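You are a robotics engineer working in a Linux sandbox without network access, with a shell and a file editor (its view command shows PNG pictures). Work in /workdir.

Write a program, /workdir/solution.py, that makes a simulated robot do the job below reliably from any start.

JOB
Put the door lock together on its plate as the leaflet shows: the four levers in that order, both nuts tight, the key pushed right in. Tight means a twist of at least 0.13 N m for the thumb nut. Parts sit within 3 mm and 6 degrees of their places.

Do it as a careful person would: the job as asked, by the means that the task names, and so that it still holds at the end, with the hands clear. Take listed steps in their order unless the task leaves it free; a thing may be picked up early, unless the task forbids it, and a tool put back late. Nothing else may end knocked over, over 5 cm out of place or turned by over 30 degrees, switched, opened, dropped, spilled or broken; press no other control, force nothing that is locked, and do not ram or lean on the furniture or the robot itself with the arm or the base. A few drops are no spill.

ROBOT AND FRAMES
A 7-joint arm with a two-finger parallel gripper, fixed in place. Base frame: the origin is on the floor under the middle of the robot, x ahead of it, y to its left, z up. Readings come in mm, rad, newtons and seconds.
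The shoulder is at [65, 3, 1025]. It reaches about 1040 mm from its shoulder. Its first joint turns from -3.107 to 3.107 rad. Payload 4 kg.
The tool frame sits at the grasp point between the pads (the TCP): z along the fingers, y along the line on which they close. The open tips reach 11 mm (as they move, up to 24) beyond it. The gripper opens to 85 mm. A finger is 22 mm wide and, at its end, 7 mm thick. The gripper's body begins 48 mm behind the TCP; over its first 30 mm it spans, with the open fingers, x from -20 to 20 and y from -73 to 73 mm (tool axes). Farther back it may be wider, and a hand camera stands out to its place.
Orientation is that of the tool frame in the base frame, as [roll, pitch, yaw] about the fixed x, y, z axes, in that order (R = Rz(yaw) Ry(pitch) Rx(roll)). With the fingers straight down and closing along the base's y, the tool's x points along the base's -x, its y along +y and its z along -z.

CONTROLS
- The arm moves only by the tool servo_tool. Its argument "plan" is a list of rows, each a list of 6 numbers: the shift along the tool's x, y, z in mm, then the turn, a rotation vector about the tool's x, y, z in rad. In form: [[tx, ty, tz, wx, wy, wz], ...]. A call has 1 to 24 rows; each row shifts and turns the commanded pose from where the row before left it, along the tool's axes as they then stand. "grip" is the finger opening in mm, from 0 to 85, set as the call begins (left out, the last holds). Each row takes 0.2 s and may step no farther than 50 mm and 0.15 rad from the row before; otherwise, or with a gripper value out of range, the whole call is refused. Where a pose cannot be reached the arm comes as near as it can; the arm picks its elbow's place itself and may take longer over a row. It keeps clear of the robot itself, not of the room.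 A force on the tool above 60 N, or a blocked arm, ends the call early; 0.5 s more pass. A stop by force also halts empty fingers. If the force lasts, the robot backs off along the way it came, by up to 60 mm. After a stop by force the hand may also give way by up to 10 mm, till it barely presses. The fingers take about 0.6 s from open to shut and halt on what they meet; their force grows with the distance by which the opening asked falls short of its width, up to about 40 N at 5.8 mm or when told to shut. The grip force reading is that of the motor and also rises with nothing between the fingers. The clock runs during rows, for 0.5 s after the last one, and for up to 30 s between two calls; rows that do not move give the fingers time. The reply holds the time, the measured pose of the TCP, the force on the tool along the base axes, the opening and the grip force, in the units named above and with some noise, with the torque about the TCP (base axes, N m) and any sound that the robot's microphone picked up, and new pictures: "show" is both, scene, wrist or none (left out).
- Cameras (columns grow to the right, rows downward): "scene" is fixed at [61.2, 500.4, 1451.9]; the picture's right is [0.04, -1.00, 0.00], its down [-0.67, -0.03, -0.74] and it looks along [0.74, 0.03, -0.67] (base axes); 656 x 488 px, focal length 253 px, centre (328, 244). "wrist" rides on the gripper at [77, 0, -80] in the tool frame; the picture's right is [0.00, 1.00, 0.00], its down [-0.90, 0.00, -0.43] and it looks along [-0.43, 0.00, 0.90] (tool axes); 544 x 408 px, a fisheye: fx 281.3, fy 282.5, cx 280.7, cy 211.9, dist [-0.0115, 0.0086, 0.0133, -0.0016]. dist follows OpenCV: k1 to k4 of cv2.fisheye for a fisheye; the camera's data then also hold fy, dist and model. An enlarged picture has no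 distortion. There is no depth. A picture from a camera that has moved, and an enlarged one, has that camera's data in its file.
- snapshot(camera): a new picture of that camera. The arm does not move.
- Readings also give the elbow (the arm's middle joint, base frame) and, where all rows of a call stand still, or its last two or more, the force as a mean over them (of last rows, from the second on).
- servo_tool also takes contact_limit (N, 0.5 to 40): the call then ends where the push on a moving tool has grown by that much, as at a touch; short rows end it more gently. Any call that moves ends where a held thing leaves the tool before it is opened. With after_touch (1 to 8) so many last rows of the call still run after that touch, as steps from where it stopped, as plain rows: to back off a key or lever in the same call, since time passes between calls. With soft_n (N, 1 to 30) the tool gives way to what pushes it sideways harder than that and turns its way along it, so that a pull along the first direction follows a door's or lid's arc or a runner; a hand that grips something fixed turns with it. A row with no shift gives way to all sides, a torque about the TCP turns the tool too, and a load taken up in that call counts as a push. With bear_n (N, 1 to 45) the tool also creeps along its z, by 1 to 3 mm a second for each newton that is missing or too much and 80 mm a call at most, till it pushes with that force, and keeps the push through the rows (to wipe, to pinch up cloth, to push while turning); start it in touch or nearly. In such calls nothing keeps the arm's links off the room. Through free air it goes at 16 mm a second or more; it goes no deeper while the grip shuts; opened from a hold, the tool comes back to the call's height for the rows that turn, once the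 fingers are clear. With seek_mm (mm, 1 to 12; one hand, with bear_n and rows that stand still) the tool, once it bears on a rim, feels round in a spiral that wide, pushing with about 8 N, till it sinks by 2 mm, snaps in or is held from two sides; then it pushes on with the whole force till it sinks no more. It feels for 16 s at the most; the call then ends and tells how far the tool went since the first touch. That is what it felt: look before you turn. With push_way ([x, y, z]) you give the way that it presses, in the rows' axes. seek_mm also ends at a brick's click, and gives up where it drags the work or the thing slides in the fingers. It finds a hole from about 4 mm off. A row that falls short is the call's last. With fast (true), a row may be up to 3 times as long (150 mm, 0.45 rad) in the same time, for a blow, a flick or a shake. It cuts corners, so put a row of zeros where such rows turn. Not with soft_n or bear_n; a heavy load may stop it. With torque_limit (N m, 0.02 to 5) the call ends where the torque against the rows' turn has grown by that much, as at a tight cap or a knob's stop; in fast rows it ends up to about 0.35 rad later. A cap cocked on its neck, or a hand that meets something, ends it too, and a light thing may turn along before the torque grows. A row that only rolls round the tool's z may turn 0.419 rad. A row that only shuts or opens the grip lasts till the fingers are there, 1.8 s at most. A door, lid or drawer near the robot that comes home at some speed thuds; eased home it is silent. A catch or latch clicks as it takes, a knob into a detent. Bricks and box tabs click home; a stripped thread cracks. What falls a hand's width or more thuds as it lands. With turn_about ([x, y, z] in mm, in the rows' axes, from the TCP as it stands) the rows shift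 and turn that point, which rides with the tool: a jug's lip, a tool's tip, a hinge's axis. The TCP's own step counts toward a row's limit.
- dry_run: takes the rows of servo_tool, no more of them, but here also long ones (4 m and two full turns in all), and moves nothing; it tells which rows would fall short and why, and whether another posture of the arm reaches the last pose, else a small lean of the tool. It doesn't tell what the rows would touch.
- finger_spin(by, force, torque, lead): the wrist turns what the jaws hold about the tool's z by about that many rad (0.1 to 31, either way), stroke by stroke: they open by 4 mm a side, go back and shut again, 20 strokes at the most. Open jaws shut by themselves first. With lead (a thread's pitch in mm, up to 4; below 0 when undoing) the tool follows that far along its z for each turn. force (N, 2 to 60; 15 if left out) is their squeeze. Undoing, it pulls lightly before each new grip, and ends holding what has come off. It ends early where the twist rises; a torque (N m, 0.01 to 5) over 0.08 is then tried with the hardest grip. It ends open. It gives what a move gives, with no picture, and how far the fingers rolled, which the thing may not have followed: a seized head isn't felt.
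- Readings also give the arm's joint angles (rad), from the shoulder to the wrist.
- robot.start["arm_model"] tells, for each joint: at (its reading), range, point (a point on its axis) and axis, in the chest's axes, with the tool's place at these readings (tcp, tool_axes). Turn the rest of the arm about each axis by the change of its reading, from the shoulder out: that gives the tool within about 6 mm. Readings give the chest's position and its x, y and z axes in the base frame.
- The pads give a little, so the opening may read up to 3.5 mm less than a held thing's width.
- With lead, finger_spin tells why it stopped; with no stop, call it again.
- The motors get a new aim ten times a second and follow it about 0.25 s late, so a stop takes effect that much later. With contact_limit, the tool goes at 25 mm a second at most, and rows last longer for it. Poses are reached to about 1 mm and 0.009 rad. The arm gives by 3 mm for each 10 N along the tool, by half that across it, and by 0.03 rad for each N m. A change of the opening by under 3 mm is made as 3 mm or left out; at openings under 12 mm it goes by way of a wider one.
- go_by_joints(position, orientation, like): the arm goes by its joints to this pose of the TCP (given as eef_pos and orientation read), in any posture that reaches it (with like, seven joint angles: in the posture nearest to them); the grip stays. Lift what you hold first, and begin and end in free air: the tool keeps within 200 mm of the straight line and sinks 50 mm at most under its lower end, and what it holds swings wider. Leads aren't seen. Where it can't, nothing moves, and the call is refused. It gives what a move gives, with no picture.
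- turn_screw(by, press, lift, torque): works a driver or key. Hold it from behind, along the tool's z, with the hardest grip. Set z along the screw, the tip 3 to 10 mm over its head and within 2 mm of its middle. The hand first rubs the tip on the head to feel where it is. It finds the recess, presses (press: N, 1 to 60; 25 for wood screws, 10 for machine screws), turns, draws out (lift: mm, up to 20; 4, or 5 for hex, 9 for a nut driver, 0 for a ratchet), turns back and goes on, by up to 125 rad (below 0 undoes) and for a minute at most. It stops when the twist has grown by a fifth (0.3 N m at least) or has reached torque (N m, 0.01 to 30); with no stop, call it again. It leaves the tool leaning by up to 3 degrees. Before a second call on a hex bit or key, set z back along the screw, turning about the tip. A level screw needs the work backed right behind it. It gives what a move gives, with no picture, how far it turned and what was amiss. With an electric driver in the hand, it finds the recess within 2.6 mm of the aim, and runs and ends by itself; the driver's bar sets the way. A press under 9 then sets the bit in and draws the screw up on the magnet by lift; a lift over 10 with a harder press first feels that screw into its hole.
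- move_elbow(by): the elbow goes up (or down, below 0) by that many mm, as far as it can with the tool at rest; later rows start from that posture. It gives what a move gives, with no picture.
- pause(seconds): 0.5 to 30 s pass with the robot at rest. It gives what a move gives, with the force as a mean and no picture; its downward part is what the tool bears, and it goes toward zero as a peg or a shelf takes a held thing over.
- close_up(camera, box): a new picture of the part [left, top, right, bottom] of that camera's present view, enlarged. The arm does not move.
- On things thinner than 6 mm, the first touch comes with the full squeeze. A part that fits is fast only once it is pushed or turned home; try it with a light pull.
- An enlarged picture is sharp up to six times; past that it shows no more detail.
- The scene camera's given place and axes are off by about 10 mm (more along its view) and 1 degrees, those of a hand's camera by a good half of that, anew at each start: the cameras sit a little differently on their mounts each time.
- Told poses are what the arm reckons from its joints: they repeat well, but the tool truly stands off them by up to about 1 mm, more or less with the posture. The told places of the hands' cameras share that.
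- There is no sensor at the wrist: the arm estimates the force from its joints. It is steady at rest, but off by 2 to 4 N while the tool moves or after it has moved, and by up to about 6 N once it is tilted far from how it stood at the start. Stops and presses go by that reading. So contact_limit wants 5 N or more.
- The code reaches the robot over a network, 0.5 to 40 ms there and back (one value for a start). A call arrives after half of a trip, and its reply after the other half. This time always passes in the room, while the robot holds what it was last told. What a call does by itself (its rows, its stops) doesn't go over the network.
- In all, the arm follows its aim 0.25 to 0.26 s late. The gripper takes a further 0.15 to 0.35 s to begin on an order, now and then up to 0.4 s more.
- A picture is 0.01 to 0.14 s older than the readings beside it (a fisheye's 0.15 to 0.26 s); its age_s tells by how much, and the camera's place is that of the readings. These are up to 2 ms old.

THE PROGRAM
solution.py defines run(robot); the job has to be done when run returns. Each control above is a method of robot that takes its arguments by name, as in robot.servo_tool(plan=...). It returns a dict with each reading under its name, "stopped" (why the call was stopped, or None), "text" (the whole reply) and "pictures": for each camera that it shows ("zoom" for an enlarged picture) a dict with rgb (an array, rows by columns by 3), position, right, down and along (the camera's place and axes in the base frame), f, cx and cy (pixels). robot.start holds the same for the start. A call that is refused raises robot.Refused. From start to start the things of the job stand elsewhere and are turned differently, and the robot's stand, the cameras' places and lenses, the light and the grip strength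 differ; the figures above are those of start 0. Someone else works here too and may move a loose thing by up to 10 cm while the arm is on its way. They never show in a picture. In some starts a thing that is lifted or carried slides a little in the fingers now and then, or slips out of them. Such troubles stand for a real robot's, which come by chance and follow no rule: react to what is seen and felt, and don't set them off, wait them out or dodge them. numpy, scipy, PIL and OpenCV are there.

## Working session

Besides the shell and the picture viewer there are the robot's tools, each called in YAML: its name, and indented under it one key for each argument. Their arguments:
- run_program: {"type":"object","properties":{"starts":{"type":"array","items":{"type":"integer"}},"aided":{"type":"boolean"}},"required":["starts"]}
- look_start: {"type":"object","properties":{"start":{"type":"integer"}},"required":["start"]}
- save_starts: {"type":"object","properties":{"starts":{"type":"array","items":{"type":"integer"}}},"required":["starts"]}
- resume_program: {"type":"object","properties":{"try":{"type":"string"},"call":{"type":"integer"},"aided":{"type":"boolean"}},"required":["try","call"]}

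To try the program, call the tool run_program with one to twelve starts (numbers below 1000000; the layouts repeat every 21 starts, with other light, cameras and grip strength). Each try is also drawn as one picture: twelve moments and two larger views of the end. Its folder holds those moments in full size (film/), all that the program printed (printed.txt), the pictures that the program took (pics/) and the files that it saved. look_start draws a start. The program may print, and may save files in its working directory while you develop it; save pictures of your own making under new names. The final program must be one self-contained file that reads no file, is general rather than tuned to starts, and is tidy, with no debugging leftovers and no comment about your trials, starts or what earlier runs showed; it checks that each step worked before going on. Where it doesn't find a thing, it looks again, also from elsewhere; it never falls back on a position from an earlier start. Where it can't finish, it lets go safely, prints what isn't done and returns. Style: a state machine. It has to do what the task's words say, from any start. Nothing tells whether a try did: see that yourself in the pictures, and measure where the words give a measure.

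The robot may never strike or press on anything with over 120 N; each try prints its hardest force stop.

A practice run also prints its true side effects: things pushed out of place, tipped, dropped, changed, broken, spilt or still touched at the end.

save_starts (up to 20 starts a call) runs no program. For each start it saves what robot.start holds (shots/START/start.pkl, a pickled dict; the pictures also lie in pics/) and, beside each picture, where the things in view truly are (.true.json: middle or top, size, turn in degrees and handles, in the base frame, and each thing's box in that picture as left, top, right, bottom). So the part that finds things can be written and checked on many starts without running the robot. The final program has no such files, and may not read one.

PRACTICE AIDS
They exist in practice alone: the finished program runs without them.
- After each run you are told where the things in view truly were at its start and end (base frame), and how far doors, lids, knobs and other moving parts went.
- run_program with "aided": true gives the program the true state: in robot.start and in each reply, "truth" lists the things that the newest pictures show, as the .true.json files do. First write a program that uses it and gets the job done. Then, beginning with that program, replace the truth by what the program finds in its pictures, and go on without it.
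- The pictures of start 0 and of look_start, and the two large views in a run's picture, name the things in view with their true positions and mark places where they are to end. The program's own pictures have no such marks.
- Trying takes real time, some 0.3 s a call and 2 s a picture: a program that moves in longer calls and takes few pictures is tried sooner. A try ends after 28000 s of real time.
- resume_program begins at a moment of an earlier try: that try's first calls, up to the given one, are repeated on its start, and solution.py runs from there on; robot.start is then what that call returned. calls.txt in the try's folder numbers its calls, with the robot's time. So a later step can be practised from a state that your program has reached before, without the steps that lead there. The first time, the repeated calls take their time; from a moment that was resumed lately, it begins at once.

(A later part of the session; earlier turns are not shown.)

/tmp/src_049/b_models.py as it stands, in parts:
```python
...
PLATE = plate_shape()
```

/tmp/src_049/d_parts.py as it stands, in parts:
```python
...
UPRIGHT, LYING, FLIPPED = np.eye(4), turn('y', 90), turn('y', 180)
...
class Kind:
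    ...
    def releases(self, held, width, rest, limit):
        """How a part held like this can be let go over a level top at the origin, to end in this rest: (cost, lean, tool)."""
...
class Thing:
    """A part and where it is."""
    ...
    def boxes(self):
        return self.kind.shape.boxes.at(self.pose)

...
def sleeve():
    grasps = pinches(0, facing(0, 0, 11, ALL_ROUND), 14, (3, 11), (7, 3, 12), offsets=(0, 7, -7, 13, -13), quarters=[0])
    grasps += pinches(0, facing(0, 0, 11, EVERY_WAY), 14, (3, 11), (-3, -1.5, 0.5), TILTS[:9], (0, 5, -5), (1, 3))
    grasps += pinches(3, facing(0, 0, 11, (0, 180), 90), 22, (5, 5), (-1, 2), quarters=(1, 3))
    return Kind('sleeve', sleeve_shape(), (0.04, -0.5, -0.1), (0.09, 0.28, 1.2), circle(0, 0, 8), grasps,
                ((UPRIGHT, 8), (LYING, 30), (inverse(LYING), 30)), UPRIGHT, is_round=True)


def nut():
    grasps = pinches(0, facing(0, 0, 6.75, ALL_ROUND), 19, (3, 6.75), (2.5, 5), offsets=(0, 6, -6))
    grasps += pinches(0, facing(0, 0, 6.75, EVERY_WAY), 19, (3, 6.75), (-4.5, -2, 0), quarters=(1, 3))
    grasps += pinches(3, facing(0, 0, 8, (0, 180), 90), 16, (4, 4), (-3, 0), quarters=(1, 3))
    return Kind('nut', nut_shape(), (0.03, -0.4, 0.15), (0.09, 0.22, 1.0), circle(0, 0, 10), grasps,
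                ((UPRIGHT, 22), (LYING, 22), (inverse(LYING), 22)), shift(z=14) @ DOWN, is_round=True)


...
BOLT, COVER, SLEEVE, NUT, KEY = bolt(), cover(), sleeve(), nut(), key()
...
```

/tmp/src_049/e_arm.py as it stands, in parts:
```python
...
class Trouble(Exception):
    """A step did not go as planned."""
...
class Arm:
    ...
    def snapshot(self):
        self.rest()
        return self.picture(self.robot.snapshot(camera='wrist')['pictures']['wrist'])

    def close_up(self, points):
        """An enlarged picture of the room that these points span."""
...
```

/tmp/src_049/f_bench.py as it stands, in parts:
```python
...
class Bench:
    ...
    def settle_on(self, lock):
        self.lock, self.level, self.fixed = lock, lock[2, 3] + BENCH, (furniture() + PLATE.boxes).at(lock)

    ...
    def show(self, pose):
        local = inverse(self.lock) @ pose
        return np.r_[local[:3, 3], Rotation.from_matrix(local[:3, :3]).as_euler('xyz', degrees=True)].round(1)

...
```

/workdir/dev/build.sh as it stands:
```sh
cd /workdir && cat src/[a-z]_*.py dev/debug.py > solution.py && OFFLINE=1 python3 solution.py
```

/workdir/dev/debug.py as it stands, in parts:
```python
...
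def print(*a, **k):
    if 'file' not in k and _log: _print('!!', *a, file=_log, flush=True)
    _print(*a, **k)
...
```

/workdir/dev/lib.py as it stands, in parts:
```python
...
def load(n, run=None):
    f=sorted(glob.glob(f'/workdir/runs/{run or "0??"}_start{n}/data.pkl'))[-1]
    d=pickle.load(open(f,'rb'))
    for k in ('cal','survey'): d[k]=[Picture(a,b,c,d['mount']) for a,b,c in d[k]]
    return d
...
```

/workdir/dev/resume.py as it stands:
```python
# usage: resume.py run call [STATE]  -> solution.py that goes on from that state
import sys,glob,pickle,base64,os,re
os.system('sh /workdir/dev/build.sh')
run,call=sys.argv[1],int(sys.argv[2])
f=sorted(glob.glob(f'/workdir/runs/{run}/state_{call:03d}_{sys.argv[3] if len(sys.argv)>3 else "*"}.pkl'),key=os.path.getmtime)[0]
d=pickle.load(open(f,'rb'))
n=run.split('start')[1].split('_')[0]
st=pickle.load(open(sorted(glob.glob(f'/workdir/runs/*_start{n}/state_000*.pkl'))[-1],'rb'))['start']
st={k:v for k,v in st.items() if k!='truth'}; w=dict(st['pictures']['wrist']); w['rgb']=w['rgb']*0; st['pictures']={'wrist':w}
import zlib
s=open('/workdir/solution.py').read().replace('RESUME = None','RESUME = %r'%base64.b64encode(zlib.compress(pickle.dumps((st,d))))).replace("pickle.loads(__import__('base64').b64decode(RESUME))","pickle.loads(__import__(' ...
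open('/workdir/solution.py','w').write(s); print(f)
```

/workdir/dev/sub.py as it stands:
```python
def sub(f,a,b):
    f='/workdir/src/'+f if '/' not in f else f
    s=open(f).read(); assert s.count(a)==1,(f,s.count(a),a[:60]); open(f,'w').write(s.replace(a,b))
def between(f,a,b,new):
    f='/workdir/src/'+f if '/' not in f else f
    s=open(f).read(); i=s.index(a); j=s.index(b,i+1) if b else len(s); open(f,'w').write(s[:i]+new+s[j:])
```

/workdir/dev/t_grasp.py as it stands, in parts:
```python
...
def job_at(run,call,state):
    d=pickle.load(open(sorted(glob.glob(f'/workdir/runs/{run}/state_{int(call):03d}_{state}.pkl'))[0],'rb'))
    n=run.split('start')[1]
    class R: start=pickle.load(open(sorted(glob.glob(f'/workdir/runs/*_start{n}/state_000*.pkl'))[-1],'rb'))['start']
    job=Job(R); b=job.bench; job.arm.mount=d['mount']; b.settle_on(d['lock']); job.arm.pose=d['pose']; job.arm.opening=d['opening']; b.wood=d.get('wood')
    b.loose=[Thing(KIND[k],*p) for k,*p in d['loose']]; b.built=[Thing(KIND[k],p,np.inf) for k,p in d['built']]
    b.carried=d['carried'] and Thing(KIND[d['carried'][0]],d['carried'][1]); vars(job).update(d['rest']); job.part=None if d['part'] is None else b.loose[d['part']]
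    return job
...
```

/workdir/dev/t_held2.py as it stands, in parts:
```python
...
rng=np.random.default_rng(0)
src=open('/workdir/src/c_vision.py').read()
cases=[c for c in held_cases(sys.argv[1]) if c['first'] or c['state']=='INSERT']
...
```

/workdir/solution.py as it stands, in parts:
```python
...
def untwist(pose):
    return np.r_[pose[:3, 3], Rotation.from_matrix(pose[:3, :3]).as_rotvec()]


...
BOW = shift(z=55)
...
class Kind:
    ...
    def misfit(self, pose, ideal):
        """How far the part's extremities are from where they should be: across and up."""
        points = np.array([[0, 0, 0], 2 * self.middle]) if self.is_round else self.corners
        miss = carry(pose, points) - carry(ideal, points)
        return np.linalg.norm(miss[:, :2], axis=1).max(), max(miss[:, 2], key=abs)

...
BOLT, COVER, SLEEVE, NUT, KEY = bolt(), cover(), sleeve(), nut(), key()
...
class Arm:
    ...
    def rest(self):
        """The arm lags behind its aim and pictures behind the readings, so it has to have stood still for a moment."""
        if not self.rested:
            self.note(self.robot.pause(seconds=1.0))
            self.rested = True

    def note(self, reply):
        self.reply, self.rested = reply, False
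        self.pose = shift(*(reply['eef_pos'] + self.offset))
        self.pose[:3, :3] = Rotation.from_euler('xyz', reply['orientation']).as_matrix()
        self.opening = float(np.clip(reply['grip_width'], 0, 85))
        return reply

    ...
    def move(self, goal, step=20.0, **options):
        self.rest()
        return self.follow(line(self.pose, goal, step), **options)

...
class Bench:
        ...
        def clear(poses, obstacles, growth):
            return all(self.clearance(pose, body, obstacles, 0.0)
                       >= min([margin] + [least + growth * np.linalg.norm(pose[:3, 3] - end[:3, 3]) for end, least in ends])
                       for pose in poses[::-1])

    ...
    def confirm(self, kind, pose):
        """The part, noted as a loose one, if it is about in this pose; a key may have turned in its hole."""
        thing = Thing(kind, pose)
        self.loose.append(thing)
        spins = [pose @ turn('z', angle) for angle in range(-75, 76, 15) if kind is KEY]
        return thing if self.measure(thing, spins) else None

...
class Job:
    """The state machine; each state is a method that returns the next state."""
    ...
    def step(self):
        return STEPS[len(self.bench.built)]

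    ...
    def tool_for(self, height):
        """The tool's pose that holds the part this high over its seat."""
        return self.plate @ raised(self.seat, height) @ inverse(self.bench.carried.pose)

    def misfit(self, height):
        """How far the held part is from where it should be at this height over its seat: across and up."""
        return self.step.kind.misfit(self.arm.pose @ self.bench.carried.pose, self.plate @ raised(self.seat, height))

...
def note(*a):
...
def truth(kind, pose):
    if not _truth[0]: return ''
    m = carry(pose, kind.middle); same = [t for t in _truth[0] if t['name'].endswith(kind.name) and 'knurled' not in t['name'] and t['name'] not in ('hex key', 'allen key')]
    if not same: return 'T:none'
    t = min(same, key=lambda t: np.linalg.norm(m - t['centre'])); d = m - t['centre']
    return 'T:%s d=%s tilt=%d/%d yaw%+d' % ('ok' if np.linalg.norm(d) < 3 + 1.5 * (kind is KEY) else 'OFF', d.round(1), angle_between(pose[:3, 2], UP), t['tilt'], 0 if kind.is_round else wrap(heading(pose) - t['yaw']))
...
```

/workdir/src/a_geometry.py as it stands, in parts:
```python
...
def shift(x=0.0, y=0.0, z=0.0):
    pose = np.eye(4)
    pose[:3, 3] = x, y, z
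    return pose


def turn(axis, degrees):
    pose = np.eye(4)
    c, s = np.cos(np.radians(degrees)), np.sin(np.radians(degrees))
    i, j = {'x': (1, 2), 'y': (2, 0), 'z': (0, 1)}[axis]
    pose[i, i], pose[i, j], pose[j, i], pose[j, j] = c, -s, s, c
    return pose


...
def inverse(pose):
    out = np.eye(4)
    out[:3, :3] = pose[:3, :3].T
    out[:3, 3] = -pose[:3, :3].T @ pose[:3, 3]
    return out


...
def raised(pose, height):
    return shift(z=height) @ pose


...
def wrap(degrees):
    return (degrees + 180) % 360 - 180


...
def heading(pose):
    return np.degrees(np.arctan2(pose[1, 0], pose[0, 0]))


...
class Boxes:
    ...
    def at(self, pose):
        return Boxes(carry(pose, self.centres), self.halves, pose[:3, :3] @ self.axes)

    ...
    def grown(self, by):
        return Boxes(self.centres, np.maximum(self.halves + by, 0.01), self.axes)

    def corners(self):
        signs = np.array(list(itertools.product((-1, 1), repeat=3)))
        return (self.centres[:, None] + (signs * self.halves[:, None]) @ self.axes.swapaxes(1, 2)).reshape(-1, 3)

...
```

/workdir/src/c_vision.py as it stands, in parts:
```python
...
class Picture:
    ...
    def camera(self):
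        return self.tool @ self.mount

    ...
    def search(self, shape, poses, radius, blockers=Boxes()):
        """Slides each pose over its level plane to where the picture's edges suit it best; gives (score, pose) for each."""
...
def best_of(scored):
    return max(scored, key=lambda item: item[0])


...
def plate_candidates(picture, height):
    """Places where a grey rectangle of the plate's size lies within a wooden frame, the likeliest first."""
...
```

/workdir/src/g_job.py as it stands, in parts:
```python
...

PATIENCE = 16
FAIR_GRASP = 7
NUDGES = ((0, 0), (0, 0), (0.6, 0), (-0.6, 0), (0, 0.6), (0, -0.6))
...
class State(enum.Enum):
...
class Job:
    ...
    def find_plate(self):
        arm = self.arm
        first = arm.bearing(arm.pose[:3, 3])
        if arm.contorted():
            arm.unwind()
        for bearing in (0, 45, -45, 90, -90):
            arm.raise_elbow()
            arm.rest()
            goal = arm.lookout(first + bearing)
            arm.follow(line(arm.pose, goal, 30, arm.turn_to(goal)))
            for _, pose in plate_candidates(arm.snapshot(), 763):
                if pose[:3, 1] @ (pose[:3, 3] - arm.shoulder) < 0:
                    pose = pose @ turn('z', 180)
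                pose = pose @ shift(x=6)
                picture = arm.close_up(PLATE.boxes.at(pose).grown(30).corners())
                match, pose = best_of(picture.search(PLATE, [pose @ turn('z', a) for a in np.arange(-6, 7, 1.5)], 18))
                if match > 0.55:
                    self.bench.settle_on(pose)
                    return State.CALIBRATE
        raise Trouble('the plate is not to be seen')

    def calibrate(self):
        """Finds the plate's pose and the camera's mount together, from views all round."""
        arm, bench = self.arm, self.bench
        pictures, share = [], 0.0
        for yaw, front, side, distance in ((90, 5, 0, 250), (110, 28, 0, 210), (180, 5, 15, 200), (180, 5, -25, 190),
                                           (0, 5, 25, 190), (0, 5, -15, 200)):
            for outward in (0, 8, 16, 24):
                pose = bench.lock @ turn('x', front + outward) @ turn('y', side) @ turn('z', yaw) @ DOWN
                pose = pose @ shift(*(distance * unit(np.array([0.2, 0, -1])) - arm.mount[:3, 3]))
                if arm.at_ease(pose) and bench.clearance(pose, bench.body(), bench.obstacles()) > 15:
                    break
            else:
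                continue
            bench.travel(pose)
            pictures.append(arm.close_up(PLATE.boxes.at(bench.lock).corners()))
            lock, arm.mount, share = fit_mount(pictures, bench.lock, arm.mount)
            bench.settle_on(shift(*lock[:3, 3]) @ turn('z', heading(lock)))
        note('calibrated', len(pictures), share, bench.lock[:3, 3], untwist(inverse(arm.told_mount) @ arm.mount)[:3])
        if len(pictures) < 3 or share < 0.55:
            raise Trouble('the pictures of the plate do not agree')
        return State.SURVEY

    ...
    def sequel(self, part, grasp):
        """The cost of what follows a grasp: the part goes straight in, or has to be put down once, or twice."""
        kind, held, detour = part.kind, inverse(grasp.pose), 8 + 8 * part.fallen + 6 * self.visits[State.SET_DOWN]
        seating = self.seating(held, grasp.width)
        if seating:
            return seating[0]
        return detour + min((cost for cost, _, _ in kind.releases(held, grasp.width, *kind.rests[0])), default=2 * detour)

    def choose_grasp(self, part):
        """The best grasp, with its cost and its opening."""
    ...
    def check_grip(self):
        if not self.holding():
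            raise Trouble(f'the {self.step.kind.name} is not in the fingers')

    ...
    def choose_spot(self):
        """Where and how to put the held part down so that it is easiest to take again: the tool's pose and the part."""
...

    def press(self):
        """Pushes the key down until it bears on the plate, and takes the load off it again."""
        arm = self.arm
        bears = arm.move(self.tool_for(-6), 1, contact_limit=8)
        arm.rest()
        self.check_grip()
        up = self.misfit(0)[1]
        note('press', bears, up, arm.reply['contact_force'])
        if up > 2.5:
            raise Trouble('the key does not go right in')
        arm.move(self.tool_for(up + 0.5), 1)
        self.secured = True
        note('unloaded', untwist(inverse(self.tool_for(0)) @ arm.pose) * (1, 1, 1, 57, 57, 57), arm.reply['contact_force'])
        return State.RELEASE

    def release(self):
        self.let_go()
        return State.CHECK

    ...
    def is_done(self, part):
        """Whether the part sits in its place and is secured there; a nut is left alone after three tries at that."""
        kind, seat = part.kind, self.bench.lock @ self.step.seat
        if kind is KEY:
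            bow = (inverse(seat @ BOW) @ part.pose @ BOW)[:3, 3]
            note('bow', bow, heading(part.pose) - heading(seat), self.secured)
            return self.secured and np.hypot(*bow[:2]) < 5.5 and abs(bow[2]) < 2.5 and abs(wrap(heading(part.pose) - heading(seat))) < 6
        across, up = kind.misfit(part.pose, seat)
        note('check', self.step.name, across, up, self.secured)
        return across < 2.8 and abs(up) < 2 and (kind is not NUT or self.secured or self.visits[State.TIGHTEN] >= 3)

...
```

```bash
cd /workdir && for s in 049_start24 049_start23 050_start34 050_start30 049_start21 049_start22; do echo $s; awk '/== ALIGN key/{f=1} f' runs/$s/log.txt | cut -c1-170 | grep -v "stopped: servo_tool stopped in row [0-9]*: the force" | grep -v "^== [RCF]\|^!!"; done; sed -n '/^def key_shape/,/^$/p' src/b_models.py; grep -n "^BUSH\|^STUDS\|^BOW\|BOW =\|BUSH" src/b_models.py | head -4; python3 -c "
import json; print([t for t in json.load(open('shots/0/pics/000_scene.true.json')) if 'key' in t['name']] if isinstance(json.load(open('shots/0/pics/000_scene.true.json')),list) else json.load(open('shots/0/pics/000_scene.true.json')))" | cut -c1-900
```

```text
049_start24
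== ALIGN key t=1407 call 527 cpu 44
held 0.99 [ 0.09  0.14 -1.04  0.72  0.67  0.62] T:ok d=[0.  1.1 2.1] tilt=0/0 yaw+0
plate 0.88 [-0.37 -0.61  0.08 -0.    0.   -0.39]
== INSERT key t=1414 call 531 cpu 48
inserted False 2.0 [ 0.64 -0.01  0.5 ] [-1.1, 0.4, -0.4] misfit 0.64 -0.53
== PRESS key t=1428 call 536 cpu 48
press False -0.35 [-1.9, -0.3, 7.1]
unloaded [ 0.71 -0.36  0.29  0.22  0.11 -0.11] [-1.8, -0.4, 7.2]
measure key 0.87 [ -0.8 -12.    0.3   5.   -0.1   0.7] 2 True T:ok d=[0.6 1.9 1.1] tilt=4/4 yaw+0
bow [-0.78 -4.76 -1.38] 0.68 True
049_start23
== ALIGN key t=1388 call 557 cpu 38
held 1.0 [ 0.06  0.77 -0.38  0.1  -0.25  0.43] T:ok d=[-0.5  1.   1.2] tilt=0/0 yaw+0
plate 1.07 [ 0.26  0.45  0.39  0.    0.   -0.21]
== INSERT key t=1395 call 561 cpu 42
inserted False 2.0 [-0.2  -0.71 -0.66] [-0.3, -2.3, 3.3] misfit 0.82 0.7
== PRESS key t=1409 call 566 cpu 42
press True -1.02 [0.6, -1.6, 3.0]
unloaded [ 0.   -0.23  0.94  0.08  0.1   0.04] [0.3, -2.0, 1.7]
measure key 0.9 [  1.1 -11.9   0.8   4.   -0.7  -0.1] 2 True T:ok d=[-0.3  1.   1.5] tilt=4/4 yaw+0
bow [ 0.46 -3.72 -0.83] -0.07 True
050_start34
== ALIGN key t=1396 call 536 cpu 34
held 1.06 [-0.3   0.37 -0.41 -0.04  0.77  0.32] T:ok d=[-1.3  1.5  0.4] tilt=0/0 yaw+0
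plate 1.02 [ 0.7  -0.5   0.2  -0.    0.   -0.33]
== INSERT key t=1403 call 540 cpu 37
inserted False 2.0 [-0.29 -0.11 -0.17] [-0.8, 0.1, -1.2] misfit 0.45 0.2
== PRESS key t=1417 call 545 cpu 37
press False -1.88 [-2.3, 0.2, 5.7]
unloaded [-0.47 -0.62  1.84 -0.01  0.11  0.15] [-2.2, -0.7, 5.3]
measure key 0.88 [  0.3 -11.8  -0.1   3.   -0.9   0.3] 2 True T:ok d=[-0.3  1.5  0.5] tilt=3/3 yaw+0
bow [-0.57 -2.69 -1.66] 0.26 True
050_start30
== ALIGN key t=1346 call 535 cpu 30
held 1.02 [ 0.13 -0.14 -0.89  0.46  0.46  0.62] T:ok d=[-1.   1.1  1.5] tilt=0/0 yaw+0
plate 1.12 [-0.01  0.75  0.07 -0.    0.   -0.05]
== INSERT key t=1353 call 539 cpu 33
inserted False 2.0 [0.33 0.3  0.02] [0.0, 0.1, 0.0] misfit 0.91 -0.11
== PRESS key t=1367 call 544 cpu 33
press True -1.33 [0.3, -0.2, 0.9]
unloaded [ 0.7   0.37  1.32  0.07  0.02 -0.11] [0.2, -0.1, 0.9]
measure key 0.89 [ -0.2 -11.9  -0.3   1.8   1.9   0.2] 2 True T:ok d=[-0.2  0.8  0.6] tilt=2/3 yaw+0
bow [ 1.65 -1.58 -1.89] 0.23 True
049_start21
== ALIGN key t=1441 call 542 cpu 34
held 0.99 [-0.06 -0.3  -0.58 -0.38  0.54 -0.36] T:ok d=[-1.1 -1.5  0.6] tilt=0/0 yaw+0
plate 0.58 [-0.24 -0.33  0.   -0.    0.   -0.27]
== INSERT key t=1448 call 546 cpu 37
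inserted False 2.0 [-0.46 -0.27 -0.32] [-1.1, -1.4, 1.8] misfit 0.68 0.34
== PRESS key t=1462 call 551 cpu 37
press True -1.31 [-1.0, -1.2, 1.3]
unloaded [ 0.62  0.38  1.16 -0.15 -0.27  0.23] [-1.2, -0.8, 1.7]
measure key 0.8 [  0.5 -12.5  -0.3  -0.7  -0.4  -0.7] 2 True T:ok d=[-1.  -0.8  0.5] tilt=0/0 yaw+0
bow [ 0.2   0.18 -1.83] -0.66 True
049_start22
== ALIGN key t=1390 call 549 cpu 37
held 1.03 [-0.34 -0.08 -0.41 -0.35  0.85 -0.15] T:ok d=[0.3 0.2 1.3] tilt=1/0 yaw+0
plate 0.59 [-0.02 -0.18  0.09 -0.    0.   -0.34]
== INSERT key t=1397 call 553 cpu 40
inserted False 2.0 [0.02 0.12 1.41] [3.2, 0.0, -1.1] misfit 0.3 -1.45
== PRESS key t=1408 call 556 cpu 40
press True -1.24 [2.5, 0.4, -0.1]
unloaded [-0.05 -0.09  1.21  0.01  0.14 -0.07] [2.4, 0.4, 0.0]
measure key 0.79 [  0.5 -12.1   0.6  -0.4  -0.4  -0.7] 2 True T:ok d=[0.5 0.  1.5] tilt=0/0 yaw+0
bow [ 0.13  0.27 -0.87] -0.68 True
def key_shape():
    bow, side, end = BOW @ turn('x', 90), turn('z', 90) @ turn('x', 90), turn('x', 90)
    boxes = Boxes.of((-13, 13, -1.7, 1.7, 48, 62), (-9, 9, -1.7, 1.7, 43, 67), (-3.3, 3.3, -3.3, 3.3, 0, 43), (-1.5, 1.5, -10, 0, 7, 17.5),
                     (-4.5, 4.5, -4.5, 4.5, 40, 43))
    solid = Boxes.of((-9, 9, -2.2, 2.2, 44, 53), (-2, 2, -10.4, 0, 6.6, 17.9)) + Boxes.post(0, 0, 5.3, 39.5, 43.5) + Boxes.post(0, 0, 3.7, 1, 40)
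    shape = Shape(boxes, solid).wall(rounded(-13, 13, 12, 10), -1.6, 1.6, pose=bow, spacing=1, keep=lambda x, y: y > -11.5)
    shape.wall(circle(0, 3, 4.2), -1.6, 1.6, pose=bow, hole=True, spacing=1)
    shape.wall([(-9.9, 7), (-3.4, 7), (-3.4, 17.5), (-9.9, 17.5)], -1.5, 1.5, pose=side, spacing=0.7, keep=lambda x, y: abs(x + 6.7) < 3.1)
    shape.rim([(-1.5, 7), (1.5, 7), (1.5, 17.5), (-1.5, 17.5)], 9.9, 3.4, pose=end, spacing=0.5)
    return shape.wall(circle(0, 0, 5), 40, 43, spacing=1).rim(circle(0, 0, 2.2), 0, 5, spacing=0.7).rod(0, 0, 3.35, 2, 39, 1)

89:STUDS = ((-44.0, -14.0), (44.0, -14.0))
90:BUSH = (0.0, -12.0)
93:BOW = shift(z=55)
97:    boxes = Boxes.of((-88, 88, -50.5, 50.5, BENCH, -2.5), (-70, 58, -34, 34, -2.5, 0)) + Boxes.post(*BUSH, 6.2, 0, 5.3)
{'time_s': 0.0, 'things': [{'name': 'lock bolt', 'centre': [299.0, 403.0, 746.0], 'size': [121.0, 21.0, 13.0], 'yaw': 16.0, 'tilt': 0, 'foot_top_z': [740.0, 753.0], 'box': [355, 364, 379, 418]}, {'name': 'brass lever', 'centre': [377.0, 548.0, 749.0], 'size': [75.0, 23.0, 3.0], 'yaw': -45.0, 'tilt': 0, 'foot_top_z': [748.0, 751.0], 'box': [301, 344, 325, 366]}, {'name': 'blued lever', 'centre': [276.0, 453.0, 749.0], 'size': [75.0, 26.0, 3.0], 'yaw': -50.0, 'tilt': 0, 'foot_top_z': [748.0, 751.0], 'box': [333, 384, 360, 410]}, {'name': 'copper lever', 'centre': [448.0, 591.0, 749.0], 'size': [75.0, 25.0, 3.0], 'yaw': -49.0, 'tilt': 9, 'foot_top_z': [742.0, 757.0], 'box': [289, 321, 312, 341]}, {'name': 'black lever', 'centre': [343.0, 510.0, 749.0], 'size': [75.0, 24.0, 3.0], 'yaw': -41.0, 'tilt': 0, 'foot_top_z': [748.0, 751.0], 'box': [314, 356, 337, 381]}, {'name': 'spacer sleeve', 'c
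```

```bash
cd /workdir && python3 - <<'E'
exec(open('/workdir/dev/sub.py').read())
G='src/g_job.py'; C='src/c_vision.py'; D='src/d_parts.py'
between(G,"            for _, pose in plate_candidates(arm.snapshot(), 763):","        raise Trouble('the plate is not to be seen')",'''            overview = arm.snapshot()
            for _, pose in (found for error in (0, -20, 20) for found in plate_candidates(overview, PLATE_HEIGHT + error)):
                if pose[:3, 1] @ (pose[:3, 3] - arm.shoulder) < 0:
                    pose = pose @ turn('z', 180)
                pose = pose @ shift(x=6)
                picture = arm.close_up(PLATE.boxes.at(pose).grown(30).corners())
                match, pose = best_of(picture.search(PLATE, [pose @ turn('z', a) for a in np.arange(-6, 7, 1.5)], 18))
                if match > 0.55:
                    ray = pose[:3, 3] - picture.camera[:3, 3]
                    self.bench.settle_on(shift(*(ray * (PLATE_HEIGHT - pose[2, 3]) / ray[2])) @ pose)
                    return State.CALIBRATE
''')
sub(G,"PATIENCE = 16\n","PLATE_HEIGHT = 763\nPATIENCE = 16\n")
sub(G,"        if len(pictures) < 3 or share < 0.55:","        if len(pictures) < 3 or share < max(0.8 - 0.05 * self.visits[State.CALIBRATE], 0.55):")
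sub(G,'''        return detour + min((cost for cost, _, _ in kind.releases(held, grasp.width, *kind.rests[0])), default=2 * detour)
''','''        for rank, (rest, limit) in enumerate(kind.rests):
            costs = [cost for cost, _, _ in kind.releases(held, grasp.width, rest, limit)]
            if costs:
                return (1 + 2 * rank) * detour + min(costs)
        return np.inf
''')
sub(D,"((UPRIGHT, 22), (LYING, 22), (inverse(LYING), 22))","((UPRIGHT, 22), (LYING, 22), (inverse(LYING), 22), (FLIPPED, 22))")
sub(D,"((UPRIGHT, 8), (LYING, 30), (inverse(LYING), 30))","((UPRIGHT, 8), (LYING, 30), (inverse(LYING), 30), (FLIPPED, 8))")
E
python3 dev/t_grasp.py 050_start29:534:PICK; python3 - <<'E'
exec(open('/workdir/dev/t_grasp.py').read().split("if __name__")[0])
job=job_at('050_start29',534,'PICK'); b=job.bench; p=job.part
c,g,o=job.choose_grasp(p); job.arm.pose=raised(p.pose@g.pose,12); b.loose.remove(p); b.carried=Thing(NUT,inverse(g.pose)); job.width=g.width
t,p=job.choose_spot(); job.part=p; c,g,o=job.choose_grasp(p); print(c,b.show(b.lock@g.pose),g.width)
job.arm.pose=raised(p.pose@g.pose,12); b.carried=Thing(NUT,inverse(g.pose)); job.width=g.width; t,p=job.choose_spot()
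E
grep -n "== PRESS" runs/049_start24/log.txt runs/049_start23/log.txt
```

```text
050_start29:534:PICK [  60.4 -119.4   -8.6 -179.9    1.   -26.9] 57.6 (array([ -6.6,   1.2, -15.2,  -0. ,  30. , -10. ]), 19, np.float64(4.0), 31, 'lean', 29, False) 11.7
spot [  72.  -120.   -13.5   -0.    90.     0. ] 22.0 [  65.  -120.     4.4 -180.    38.  -180. ] [np.float64(-25.4), np.float64(-25.4), np.float64(-25.4), np.float64(-25.4), np.float64(-25.4), np.float64(-25.4), np.float64(-25.4), np.float64(-25.4), np.float64(-26.6), np.float64(-26.4), np.float64(-26.5), np.float64(-26.6)]
25.35141574718113 [-18.    0.    9.9 180.  -80.    0. ] 19
spot [  80. -120.  -23.    0.    0.    0.] 22.0 [  92.2 -120.     1.2  180.   -58.   180. ] [np.float64(-1.4)]
runs/049_start24/log.txt:257:== PRESS key t=1428 call 536 cpu 48
runs/049_start23/log.txt:286:== PRESS key t=1409 call 566 cpu 42<stdin>:4: UserWarning: Gimbal lock detected. Setting third angle to zero since it is not possible to uniquely determine all angles.
```

```bash
cd /workdir && cat > dev/x_key.py <<'E'

VARIANTS = list('ABCD' * 5)
def x_press(self):
    arm, v = self.arm, VARIANTS[0]
    if v == 'A':
        bears = arm.move(self.tool_for(-6), 1, contact_limit=8); arm.rest(); up = self.misfit(0)[1]
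        arm.move(self.tool_for(up + 0.5), 1)
    elif v == 'B':
        bears = arm.move(self.tool_for(-6), 1, contact_limit=8); arm.rest(); up = self.misfit(0)[1]
    elif v == 'C':
        bears = arm.move(self.tool_for(-3), 1); arm.rest(); up = self.misfit(0)[1]
    elif v == 'D':
        self.seat = self.step.seat @ turn('x', -1)
        bears = arm.move(self.tool_for(-3), 1); arm.rest(); up = self.misfit(0)[1]
    note('XP', v, bears, up, arm.reply['contact_force'], untwist(inverse(self.tool_for(0)) @ arm.pose) * (1, 1, 1, 57, 57, 57))
    self.secured = True
    return State.RELEASE
def x_check(self):
    seat = self.bench.lock @ self.step.seat
    part = self.bench.confirm(KEY, seat)
    note('XC', VARIANTS.pop(0), (inverse(seat @ BOW) @ part.pose @ BOW)[:3, 3], truth(KEY, part.pose))
    if not VARIANTS: return State.FINISH
    self.visits.clear(); self.part = part; self.secured = False
    cost, *self.plan = self.choose_grasp(part)
    return State.PICK
Job.press, Job.check = x_press, x_check
E
python3 dev/resume.py 049_start24 536 PRESS && cat dev/x_key.py >> solution.py
```

```text
/workdir/runs/049_start24/state_536_PRESS.pkl
```

resume_program:
  try: "049_start24"
  call: 536
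  aided: true

```text
start 24: the program ran to its end; ended at 2437 s after 499 calls; force stops 0; side effects: none; picture: runs/051_start24/film.png
truly, at the start (base frame, mm): lock bolt middle [501.0, 491.0, 746.0], turned -137.0 degrees; brass lever middle [441.0, 543.0, 749.0], turned -48.0 degrees; blued lever middle [384.0, 432.0, 748.0], turned -42.0 degrees; copper lever middle [478.0, 575.0, 749.0], turned -45.0 degrees; black lever middle [405.0, 505.0, 749.0], turned -45.0 degrees; spacer sleeve middle [665.0, 467.0, 751.0], turned 91.0 degrees; spacer sleeve middle [583.0, 538.0, 751.0], turned -170.0 degrees; lock cover middle [732.0, 315.0, 752.0], turned 14.0 degrees; door key middle [698.0, 168.0, 775.0], turned -45.0 degrees; thumb nut middle [544.0, 253.0, 748.0], turned 59.0 degrees; thumb nut middle [608.0, 266.0, 748.0], turned -93.0 degrees; knurled nut middle [148.0, 552.0, 749.0], turned 135.0 degrees; knurled nut middle [187.0, 590.0, 749.0], turned 135.0 degrees; knurled nut middle [106.0, 594.0, 749.0], turned 135.0 degrees; brass cap middle [230.0, 633.0, 746.0], turned 135.0 degrees; knurled nut middle [145.0, 633.0, 749.0], turned 135.0 degrees
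truly, at the end (base frame, mm): lock bolt middle [592.0, 417.0, 769.0], turned -45.0 degrees; blued lever middle [576.0, 429.0, 771.0], turned -45.0 degrees; lock cover middle [572.0, 417.0, 776.0], turned -46.0 degrees; door key middle [560.0, 406.0, 796.0], turned -44.0 degrees; thumb nut middle [532.0, 438.0, 796.0], turned 167.0 degrees; thumb nut middle [594.0, 376.0, 796.0], turned 17.0 degrees
the key seems to have moved
Not done: key
```

```bash
cd /workdir && grep -h "^X[PC]\|!!" runs/051_start24/log.txt | paste - - | cut -c1-200 | sort -s -k2,2
```

```text
XP A True -0.57 [-2.0, 0.9, 1.1] [ 0.28  0.32  0.54 -0.06  0.39  0.29]	XC A [-1.07 -5.21 -1.2 ] T:ok d=[0.4 1.7 1.3] tilt=5/5 yaw+0
XC A [ 0.06 -0.71 -1.78] T:ok d=[0.7 1.6 0.9] tilt=0/0 yaw+0	XP B False -1.81 [-4.8, 0.1, 6.2] [ 0.46 -0.39  1.77  0.16 -0.06 -0.07]
XC A [-0.11  0.42 -1.56] T:ok d=[0.4 1.6 1.1] tilt=0/0 yaw+0	XP B False -1.51 [-3.0, -0.1, 6.2] [ 0.02  0.06  1.45  0.32 -0.16 -0.17]
XC A [ 1.36 -3.84 -1.42] T:ok d=[-0.1  1.1  1.1] tilt=3/4 yaw+0	XP B False -1.66 [-4.9, 0.2, 5.2] [ 0.03 -0.56  1.62  0.08  0.16 -0.01]
XC A [ 0.35 -4.38 -0.97] T:ok d=[0.4 1.4 1.5] tilt=4/4 yaw+0	XP B False -1.11 [-2.5, -2.9, 8.1] [-0.01 -0.41  1.08  0.16  0.04  0.06]
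XP B True -1.37 [-3.2, 0.2, 0.9] [-0.22  0.09  1.33 -0.1  -0.14  0.04]	XC B [-0.61 -0.38 -1.66] T:ok d=[0.5 1.2 1. ] tilt=0/0 yaw+0
XC B [-0.3   0.04 -1.9 ] T:ok d=[0.  1.4 0.8] tilt=0/0 yaw+0	XP C False -1.92 [-1.4, 0.3, 2.5] [-0.38  0.13  1.89  0.13  0.07 -0.01]
XC B [ 1.27 -4.37 -0.82] T:ok d=[-0.2  1.3  1.7] tilt=5/5 yaw+0	XP C False -0.41 [-2.2, 1.1, 4.2] [-0.    0.46  0.35  0.31  0.24  0.03]
XC B [ 0.01  0.06 -1.24] T:ok d=[0.2 1.3 1.4] tilt=0/0 yaw+0	XP C False -1.3 [-2.9, -0.3, 4.9] [ 0.65 -0.29  1.23 -0.05 -0.26 -0.11]
XC B [-0.93 -0.03 -1.72] T:ok d=[0.5 1.7 1. ] tilt=0/0 yaw+0	XP C False -1.64 [-2.3, -0.1, 1.6] [ 0.01 -0.18  1.61  0.18 -0.11  0.2 ]
XP C False -1.65 [-2.3, 1.4, 3.3] [ 0.42 -0.15  1.56  0.13 -0.34 -0.11]	XC C [-2.65 -4.21 -1.36] T:ok d=[0.2 1.1 1.2] tilt=5/5 yaw+0
XC C [-0.31  0.47 -1.68] T:ok d=[0.2 0.6 1. ] tilt=0/0 yaw+0	XP D False -1.77 [-3.1, -0.9, 3.3] [ 0.02  0.39  1.67  0.31 -0.44 -0.17]
XC C [-0.42 -0.05 -1.75] T:ok d=[0.9 1.3 0.9] tilt=0/0 yaw+0	XP D False -1.56 [-5.0, -1.1, 2.3] [-0.02  0.16  1.53 -0.15 -0.15 -0.01]
XC C [-3.2  -0.73 -1.6 ] T:ok d=[0.8 1.4 1.1] tilt=4/4 yaw+0	XP D False -1.5 [-1.8, 0.5, 3.0] [-0.11 -0.25  1.4  -0.14 -0.4   0.07]
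XC C [ 0.27 -4.52 -1.25] T:ok d=[0.2 1.5 1.3] tilt=4/4 yaw+0	XP D False -1.1 [-3.1, -0.7, 3.0] [-0.25  0.07  1.09  0.06 -0.   -0.08]
XP D False -1.49 [-3.0, -0.7, 2.5] [-0.07  0.32  1.44  0.05  0.22  0.33]	XC D [ 0.28 -3.46 -1.83] T:ok d=[0.9 1.8 0.7] tilt=3/3 yaw+0
XC D [-2.86 -3.19 -1.65] T:ok d=[0.6 1.5 0.9] tilt=4/4 yaw+0	XP A False -1.52 [-2.2, 1.7, 6.2] [ 0.44 -0.37  1.48 -0.01 -0.24 -0.16]
XC D [-0.5  -5.56 -0.96] T:ok d=[0.5 1.3 1.5] tilt=5/5 yaw+0	XP A True -0.87 [-3.3, 1.1, 0.5] [-0.75 -0.36  0.72 -0.31  0.21 -0.37]
XC D [-1.5  -3.38 -1.45] T:ok d=[-0.1  1.6  1.1] tilt=3/3 yaw+0	XP A False -1.52 [-3.5, 0.8, 6.1] [-0.23 -0.36  1.46  0.05  0.16 -0.18]
XC D [-2.21 -3.86 -1.36] T:ok d=[0.4 1.8 1.2] tilt=4/4 yaw+0	!! Not done: key
!! the key seems to have moved	XP A True -1.26 [-1.6, 0.4, 0.0] [ 0.41  0.75  1.35  0.07  0.05 -0.43]
```

```bash
cd /workdir && python3 - <<'E'
s=open('dev/x_key.py').read()
s=s.replace("list('ABCD' * 5)","list('BEF' * 7)")
s=s.replace("    elif v == 'C':","""    elif v == 'E':
        bears = arm.move(self.tool_for(-9), 1, contact_limit=20); arm.rest(); up = self.misfit(0)[1]
    elif v == 'F':
        self.seat = self.step.seat @ turn('x', 0.6)
        bears = arm.move(self.tool_for(-7), 1, contact_limit=20); arm.rest(); up = self.misfit(0)[1]
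    elif v == 'C':""")
open('dev/x_key.py','w').write(s)
E
python3 dev/resume.py 049_start23 566 PRESS && cat dev/x_key.py >> solution.py
```

```text
/workdir/runs/049_start23/state_566_PRESS.pkl
```

resume_program:
  try: "049_start23"
  call: 566
  aided: true

```text
start 23: the program ran to its end; ended at 2575 s after 537 calls; force stops 0; side effects: none; picture: runs/052_start23/film.png
truly, at the start (base frame, mm): lock bolt middle [315.0, 501.0, 757.0], turned 4.0 degrees; brass lever middle [306.0, 661.0, 749.0], turned -44.0 degrees; blued lever middle [210.0, 575.0, 747.0], turned -53.0 degrees; copper lever middle [363.0, 737.0, 749.0], turned -51.0 degrees; black lever middle [256.0, 634.0, 749.0], turned -49.0 degrees; spacer sleeve middle [639.0, 379.0, 751.0], turned 168.0 degrees; spacer sleeve middle [451.0, 640.0, 751.0], turned 18.0 degrees; lock cover middle [578.0, 471.0, 752.0], turned 8.0 degrees; door key middle [557.0, 309.0, 775.0], turned -45.0 degrees; thumb nut middle [476.0, 388.0, 748.0], turned -4.0 degrees; thumb nut middle [370.0, 355.0, 748.0], turned -132.0 degrees; green drawer middle [663.0, 250.0, 784.0], turned -45.0 degrees
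truly, at the end (base frame, mm): lock bolt middle [450.0, 558.0, 769.0], turned -45.0 degrees; blued lever middle [434.0, 570.0, 771.0], turned -45.0 degrees; lock cover middle [432.0, 559.0, 776.0], turned -45.0 degrees; door key middle [421.0, 549.0, 796.0], turned -45.0 degrees; thumb nut middle [390.0, 580.0, 796.0], turned 104.0 degrees; thumb nut middle [453.0, 518.0, 796.0], turned -24.0 degrees
Not done: key
```

```bash
cd /workdir && grep -h "^X[PC]" runs/052_start23/log.txt | paste - - | cut -c1-200 | sort -s -k2,2; grep '!!' runs/052_start23/log.txt
```

```text
XP B True -1.03 [1.4, -3.1, 2.9] [ 0.73  0.47  0.95  0.14 -0.35  0.04]	XC B [-0.5  -2.69 -0.66] T:ok d=[-0.3  1.1  1.7] tilt=3/3 yaw+0
XP B True -0.89 [0.0, -2.3, 3.0] [ 0.31 -0.14  0.84  0.28 -0.18  0.06]	XC B [ 1.47 -3.54 -0.56] T:ok d=[-0.1  0.9  1.7] tilt=3/4 yaw+0
XP B True -0.84 [1.3, -0.5, 2.4] [-0.42 -0.35  0.81 -0.29  0.08  0.11]	XC B [-0.24 -1.71 -0.77] T:ok d=[0.2 1.4 1.6] tilt=2/2 yaw+0
XP B True -0.44 [1.8, 0.2, 1.0] [0.17 0.12 0.43 0.02 0.05 0.01]	XC B [-0.01 -0.1  -0.77] T:ok d=[-0.3  0.8  1.7] tilt=0/0 yaw+0
XP B True -0.49 [0.2, -0.4, 0.2] [ 0.38  0.08  0.46 -0.09  0.1  -0.06]	XC B [ 0.89 -0.38 -0.53] T:ok d=[0.2 1.  1.9] tilt=0/0 yaw+0
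XP B False -1.27 [1.5, -2.0, 4.5] [-0.3  -0.01  1.24 -0.02 -0.17 -0.1 ]	XC B [ 1.2  -3.4  -0.34] T:ok d=[0.  1.1 2. ] tilt=3/4 yaw+0
XP B True -1.21 [1.0, -2.1, 2.5] [-0.46 -0.04  1.16 -0.2   0.19 -0.1 ]	XC B [-0.01  0.01 -0.42] T:ok d=[-0.2  1.   2. ] tilt=0/0 yaw+0
XP E False -0.65 [-0.3, -4.5, 12.8] [ 0.   -0.72  0.61 -0.36 -0.06 -0.05]	XC E [ 0.06  0.6  -0.99] T:ok d=[0.2 1.3 1.5] tilt=0/0 yaw+0
XP E False -0.69 [-0.4, -5.7, 13.9] [ 0.34 -0.5   0.65  0.01 -0.17 -0.17]	XC E [-0.59 -1.48 -0.87] T:ok d=[0.  1.7 1.5] tilt=1/2 yaw+0
XP E False 1.36 [-3.5, -1.4, 13.9] [-0.06 -0.69 -1.35 -0.07  0.04  0.22]	XC E [ 1.4  -2.43 -0.75] T:ok d=[-0.3  1.2  1.6] tilt=2/3 yaw+0
XP E False -0.69 [-1.8, -3.3, 11.3] [-0.05 -0.71  0.65 -0.05  0.15 -0.35]	XC E [-0.1   0.8  -1.38] T:ok d=[0.3 1.5 1.1] tilt=0/0 yaw+0
XP E False -0.59 [-1.5, -0.9, 11.3] [ 0.39 -0.71  0.52 -0.11 -0.32 -0.19]	XC E [ 3.12  2.67 -0.6 ] T:ok d=[0.2 0.9 1. ] tilt=4/4 yaw-1
XP E False -0.23 [-0.1, -4.1, 13.5] [ 0.3  -0.76  0.17 -0.05 -0.24 -0.11]	XC E [-0.58 -1.98 -1.16] T:ok d=[-0.1  1.5  1.2] tilt=2/3 yaw+0
XP E False -0.55 [-1.2, -5.2, 12.0] [ 0.26 -0.45  0.51 -0.14 -0.16 -0.07]	XC E [-0.11  0.28 -0.73] T:ok d=[-0.1  1.2  1.7] tilt=0/0 yaw+0
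XP F False -1.1 [0.2, -2.8, 7.6] [ 0.06 -0.78  1.08 -0.22  0.01  0.04]	XC F [ 0.07  0.51 -0.86] T:ok d=[0.2 1.2 1.6] tilt=0/0 yaw+0
XP F False -0.92 [0.7, -2.3, 9.8] [ 0.13 -0.2   0.86  0.1  -0.26 -0.23]	XC F [-0.27 -0.14 -0.73] T:ok d=[-0.5  1.2  1.7] tilt=0/0 yaw+0
XP F False -0.44 [-1.1, -2.7, 10.4] [-0.08 -0.43  0.43 -0.14  0.01  0.17]	XC F [ 0.09  0.55 -0.44] T:ok d=[0.2 1.3 2. ] tilt=0/0 yaw+0
XP F False -1.23 [3.1, -2.9, 9.2] [-0.02 -0.43  1.16  0.3  -0.26  0.14]	XC F [-0.37 -2.11 -0.64] T:ok d=[-0.1  1.2  1.7] tilt=2/2 yaw+0
XP F False -0.51 [1.2, -2.8, 9.9] [-0.04 -0.34  0.48  0.22  0.07  0.16]	XC F [ 0.27  0.37 -1.15] T:ok d=[0.2 1.  1.3] tilt=0/0 yaw+0
XP F False -1.33 [0.2, -1.6, 8.0] [ 0.48 -0.49  1.27  0.19 -0.25 -0.05]	XC F [ 2.46 -1.93 -0.79] T:ok d=[0.2 1.2 1.6] tilt=3/3 yaw+0
XP F False -0.75 [-0.5, -2.6, 9.4] [-0.31  0.03  0.71  0.09  0.12 -0.17]	XC F [ 0.06  0.13 -0.21] T:ok d=[-0.   1.1  2.2] tilt=0/0 yaw+0
!! Not done: key
```

```bash
cd /workdir && python3 - <<'E'
exec(open('/workdir/dev/sub.py').read())
G='src/g_job.py'
between(G,"    def press(self):","    def release(self):",'''    def press(self):
        """Pushes the key down onto the plate, leaning a trace toward its bit so that it does not rock when it is let go."""
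        self.seat = self.step.seat @ turn('x', 0.6)
        self.arm.move(self.tool_for(-7), 1, contact_limit=20)
        self.arm.rest()
        self.check_grip()
        note('press', self.misfit(0)[1], self.arm.reply['contact_force'])
        if self.misfit(0)[1] > 2.5:
            raise Trouble('the key does not go right in')
        self.secured = True
        return State.RELEASE

''')
sub(G,'''        """Whether the part sits in its place and is secured there; a nut is left alone after three tries at that."""''',
'''        """Whether the part sits in its place and is secured there.

        A nut is left alone after three tries at that, and the key may use more of its play the more often it was set.
        """''')
sub(G,'''            return self.secured and np.hypot(*bow[:2]) < 5.5 and abs(bow[2]) < 2.5 and abs(wrap(heading(part.pose) - heading(seat))) < 6
''','''            upright = np.hypot(*bow[:2]) < min(2 + 0.4 * self.visits[State.PRESS], 5.5)
            return self.secured and upright and -4 < bow[2] < 1.2 and abs(wrap(heading(part.pose) - heading(seat))) < 5
''')
E
sh dev/build.sh; cp -r src /tmp/src_053
```

```text
(no output)
```

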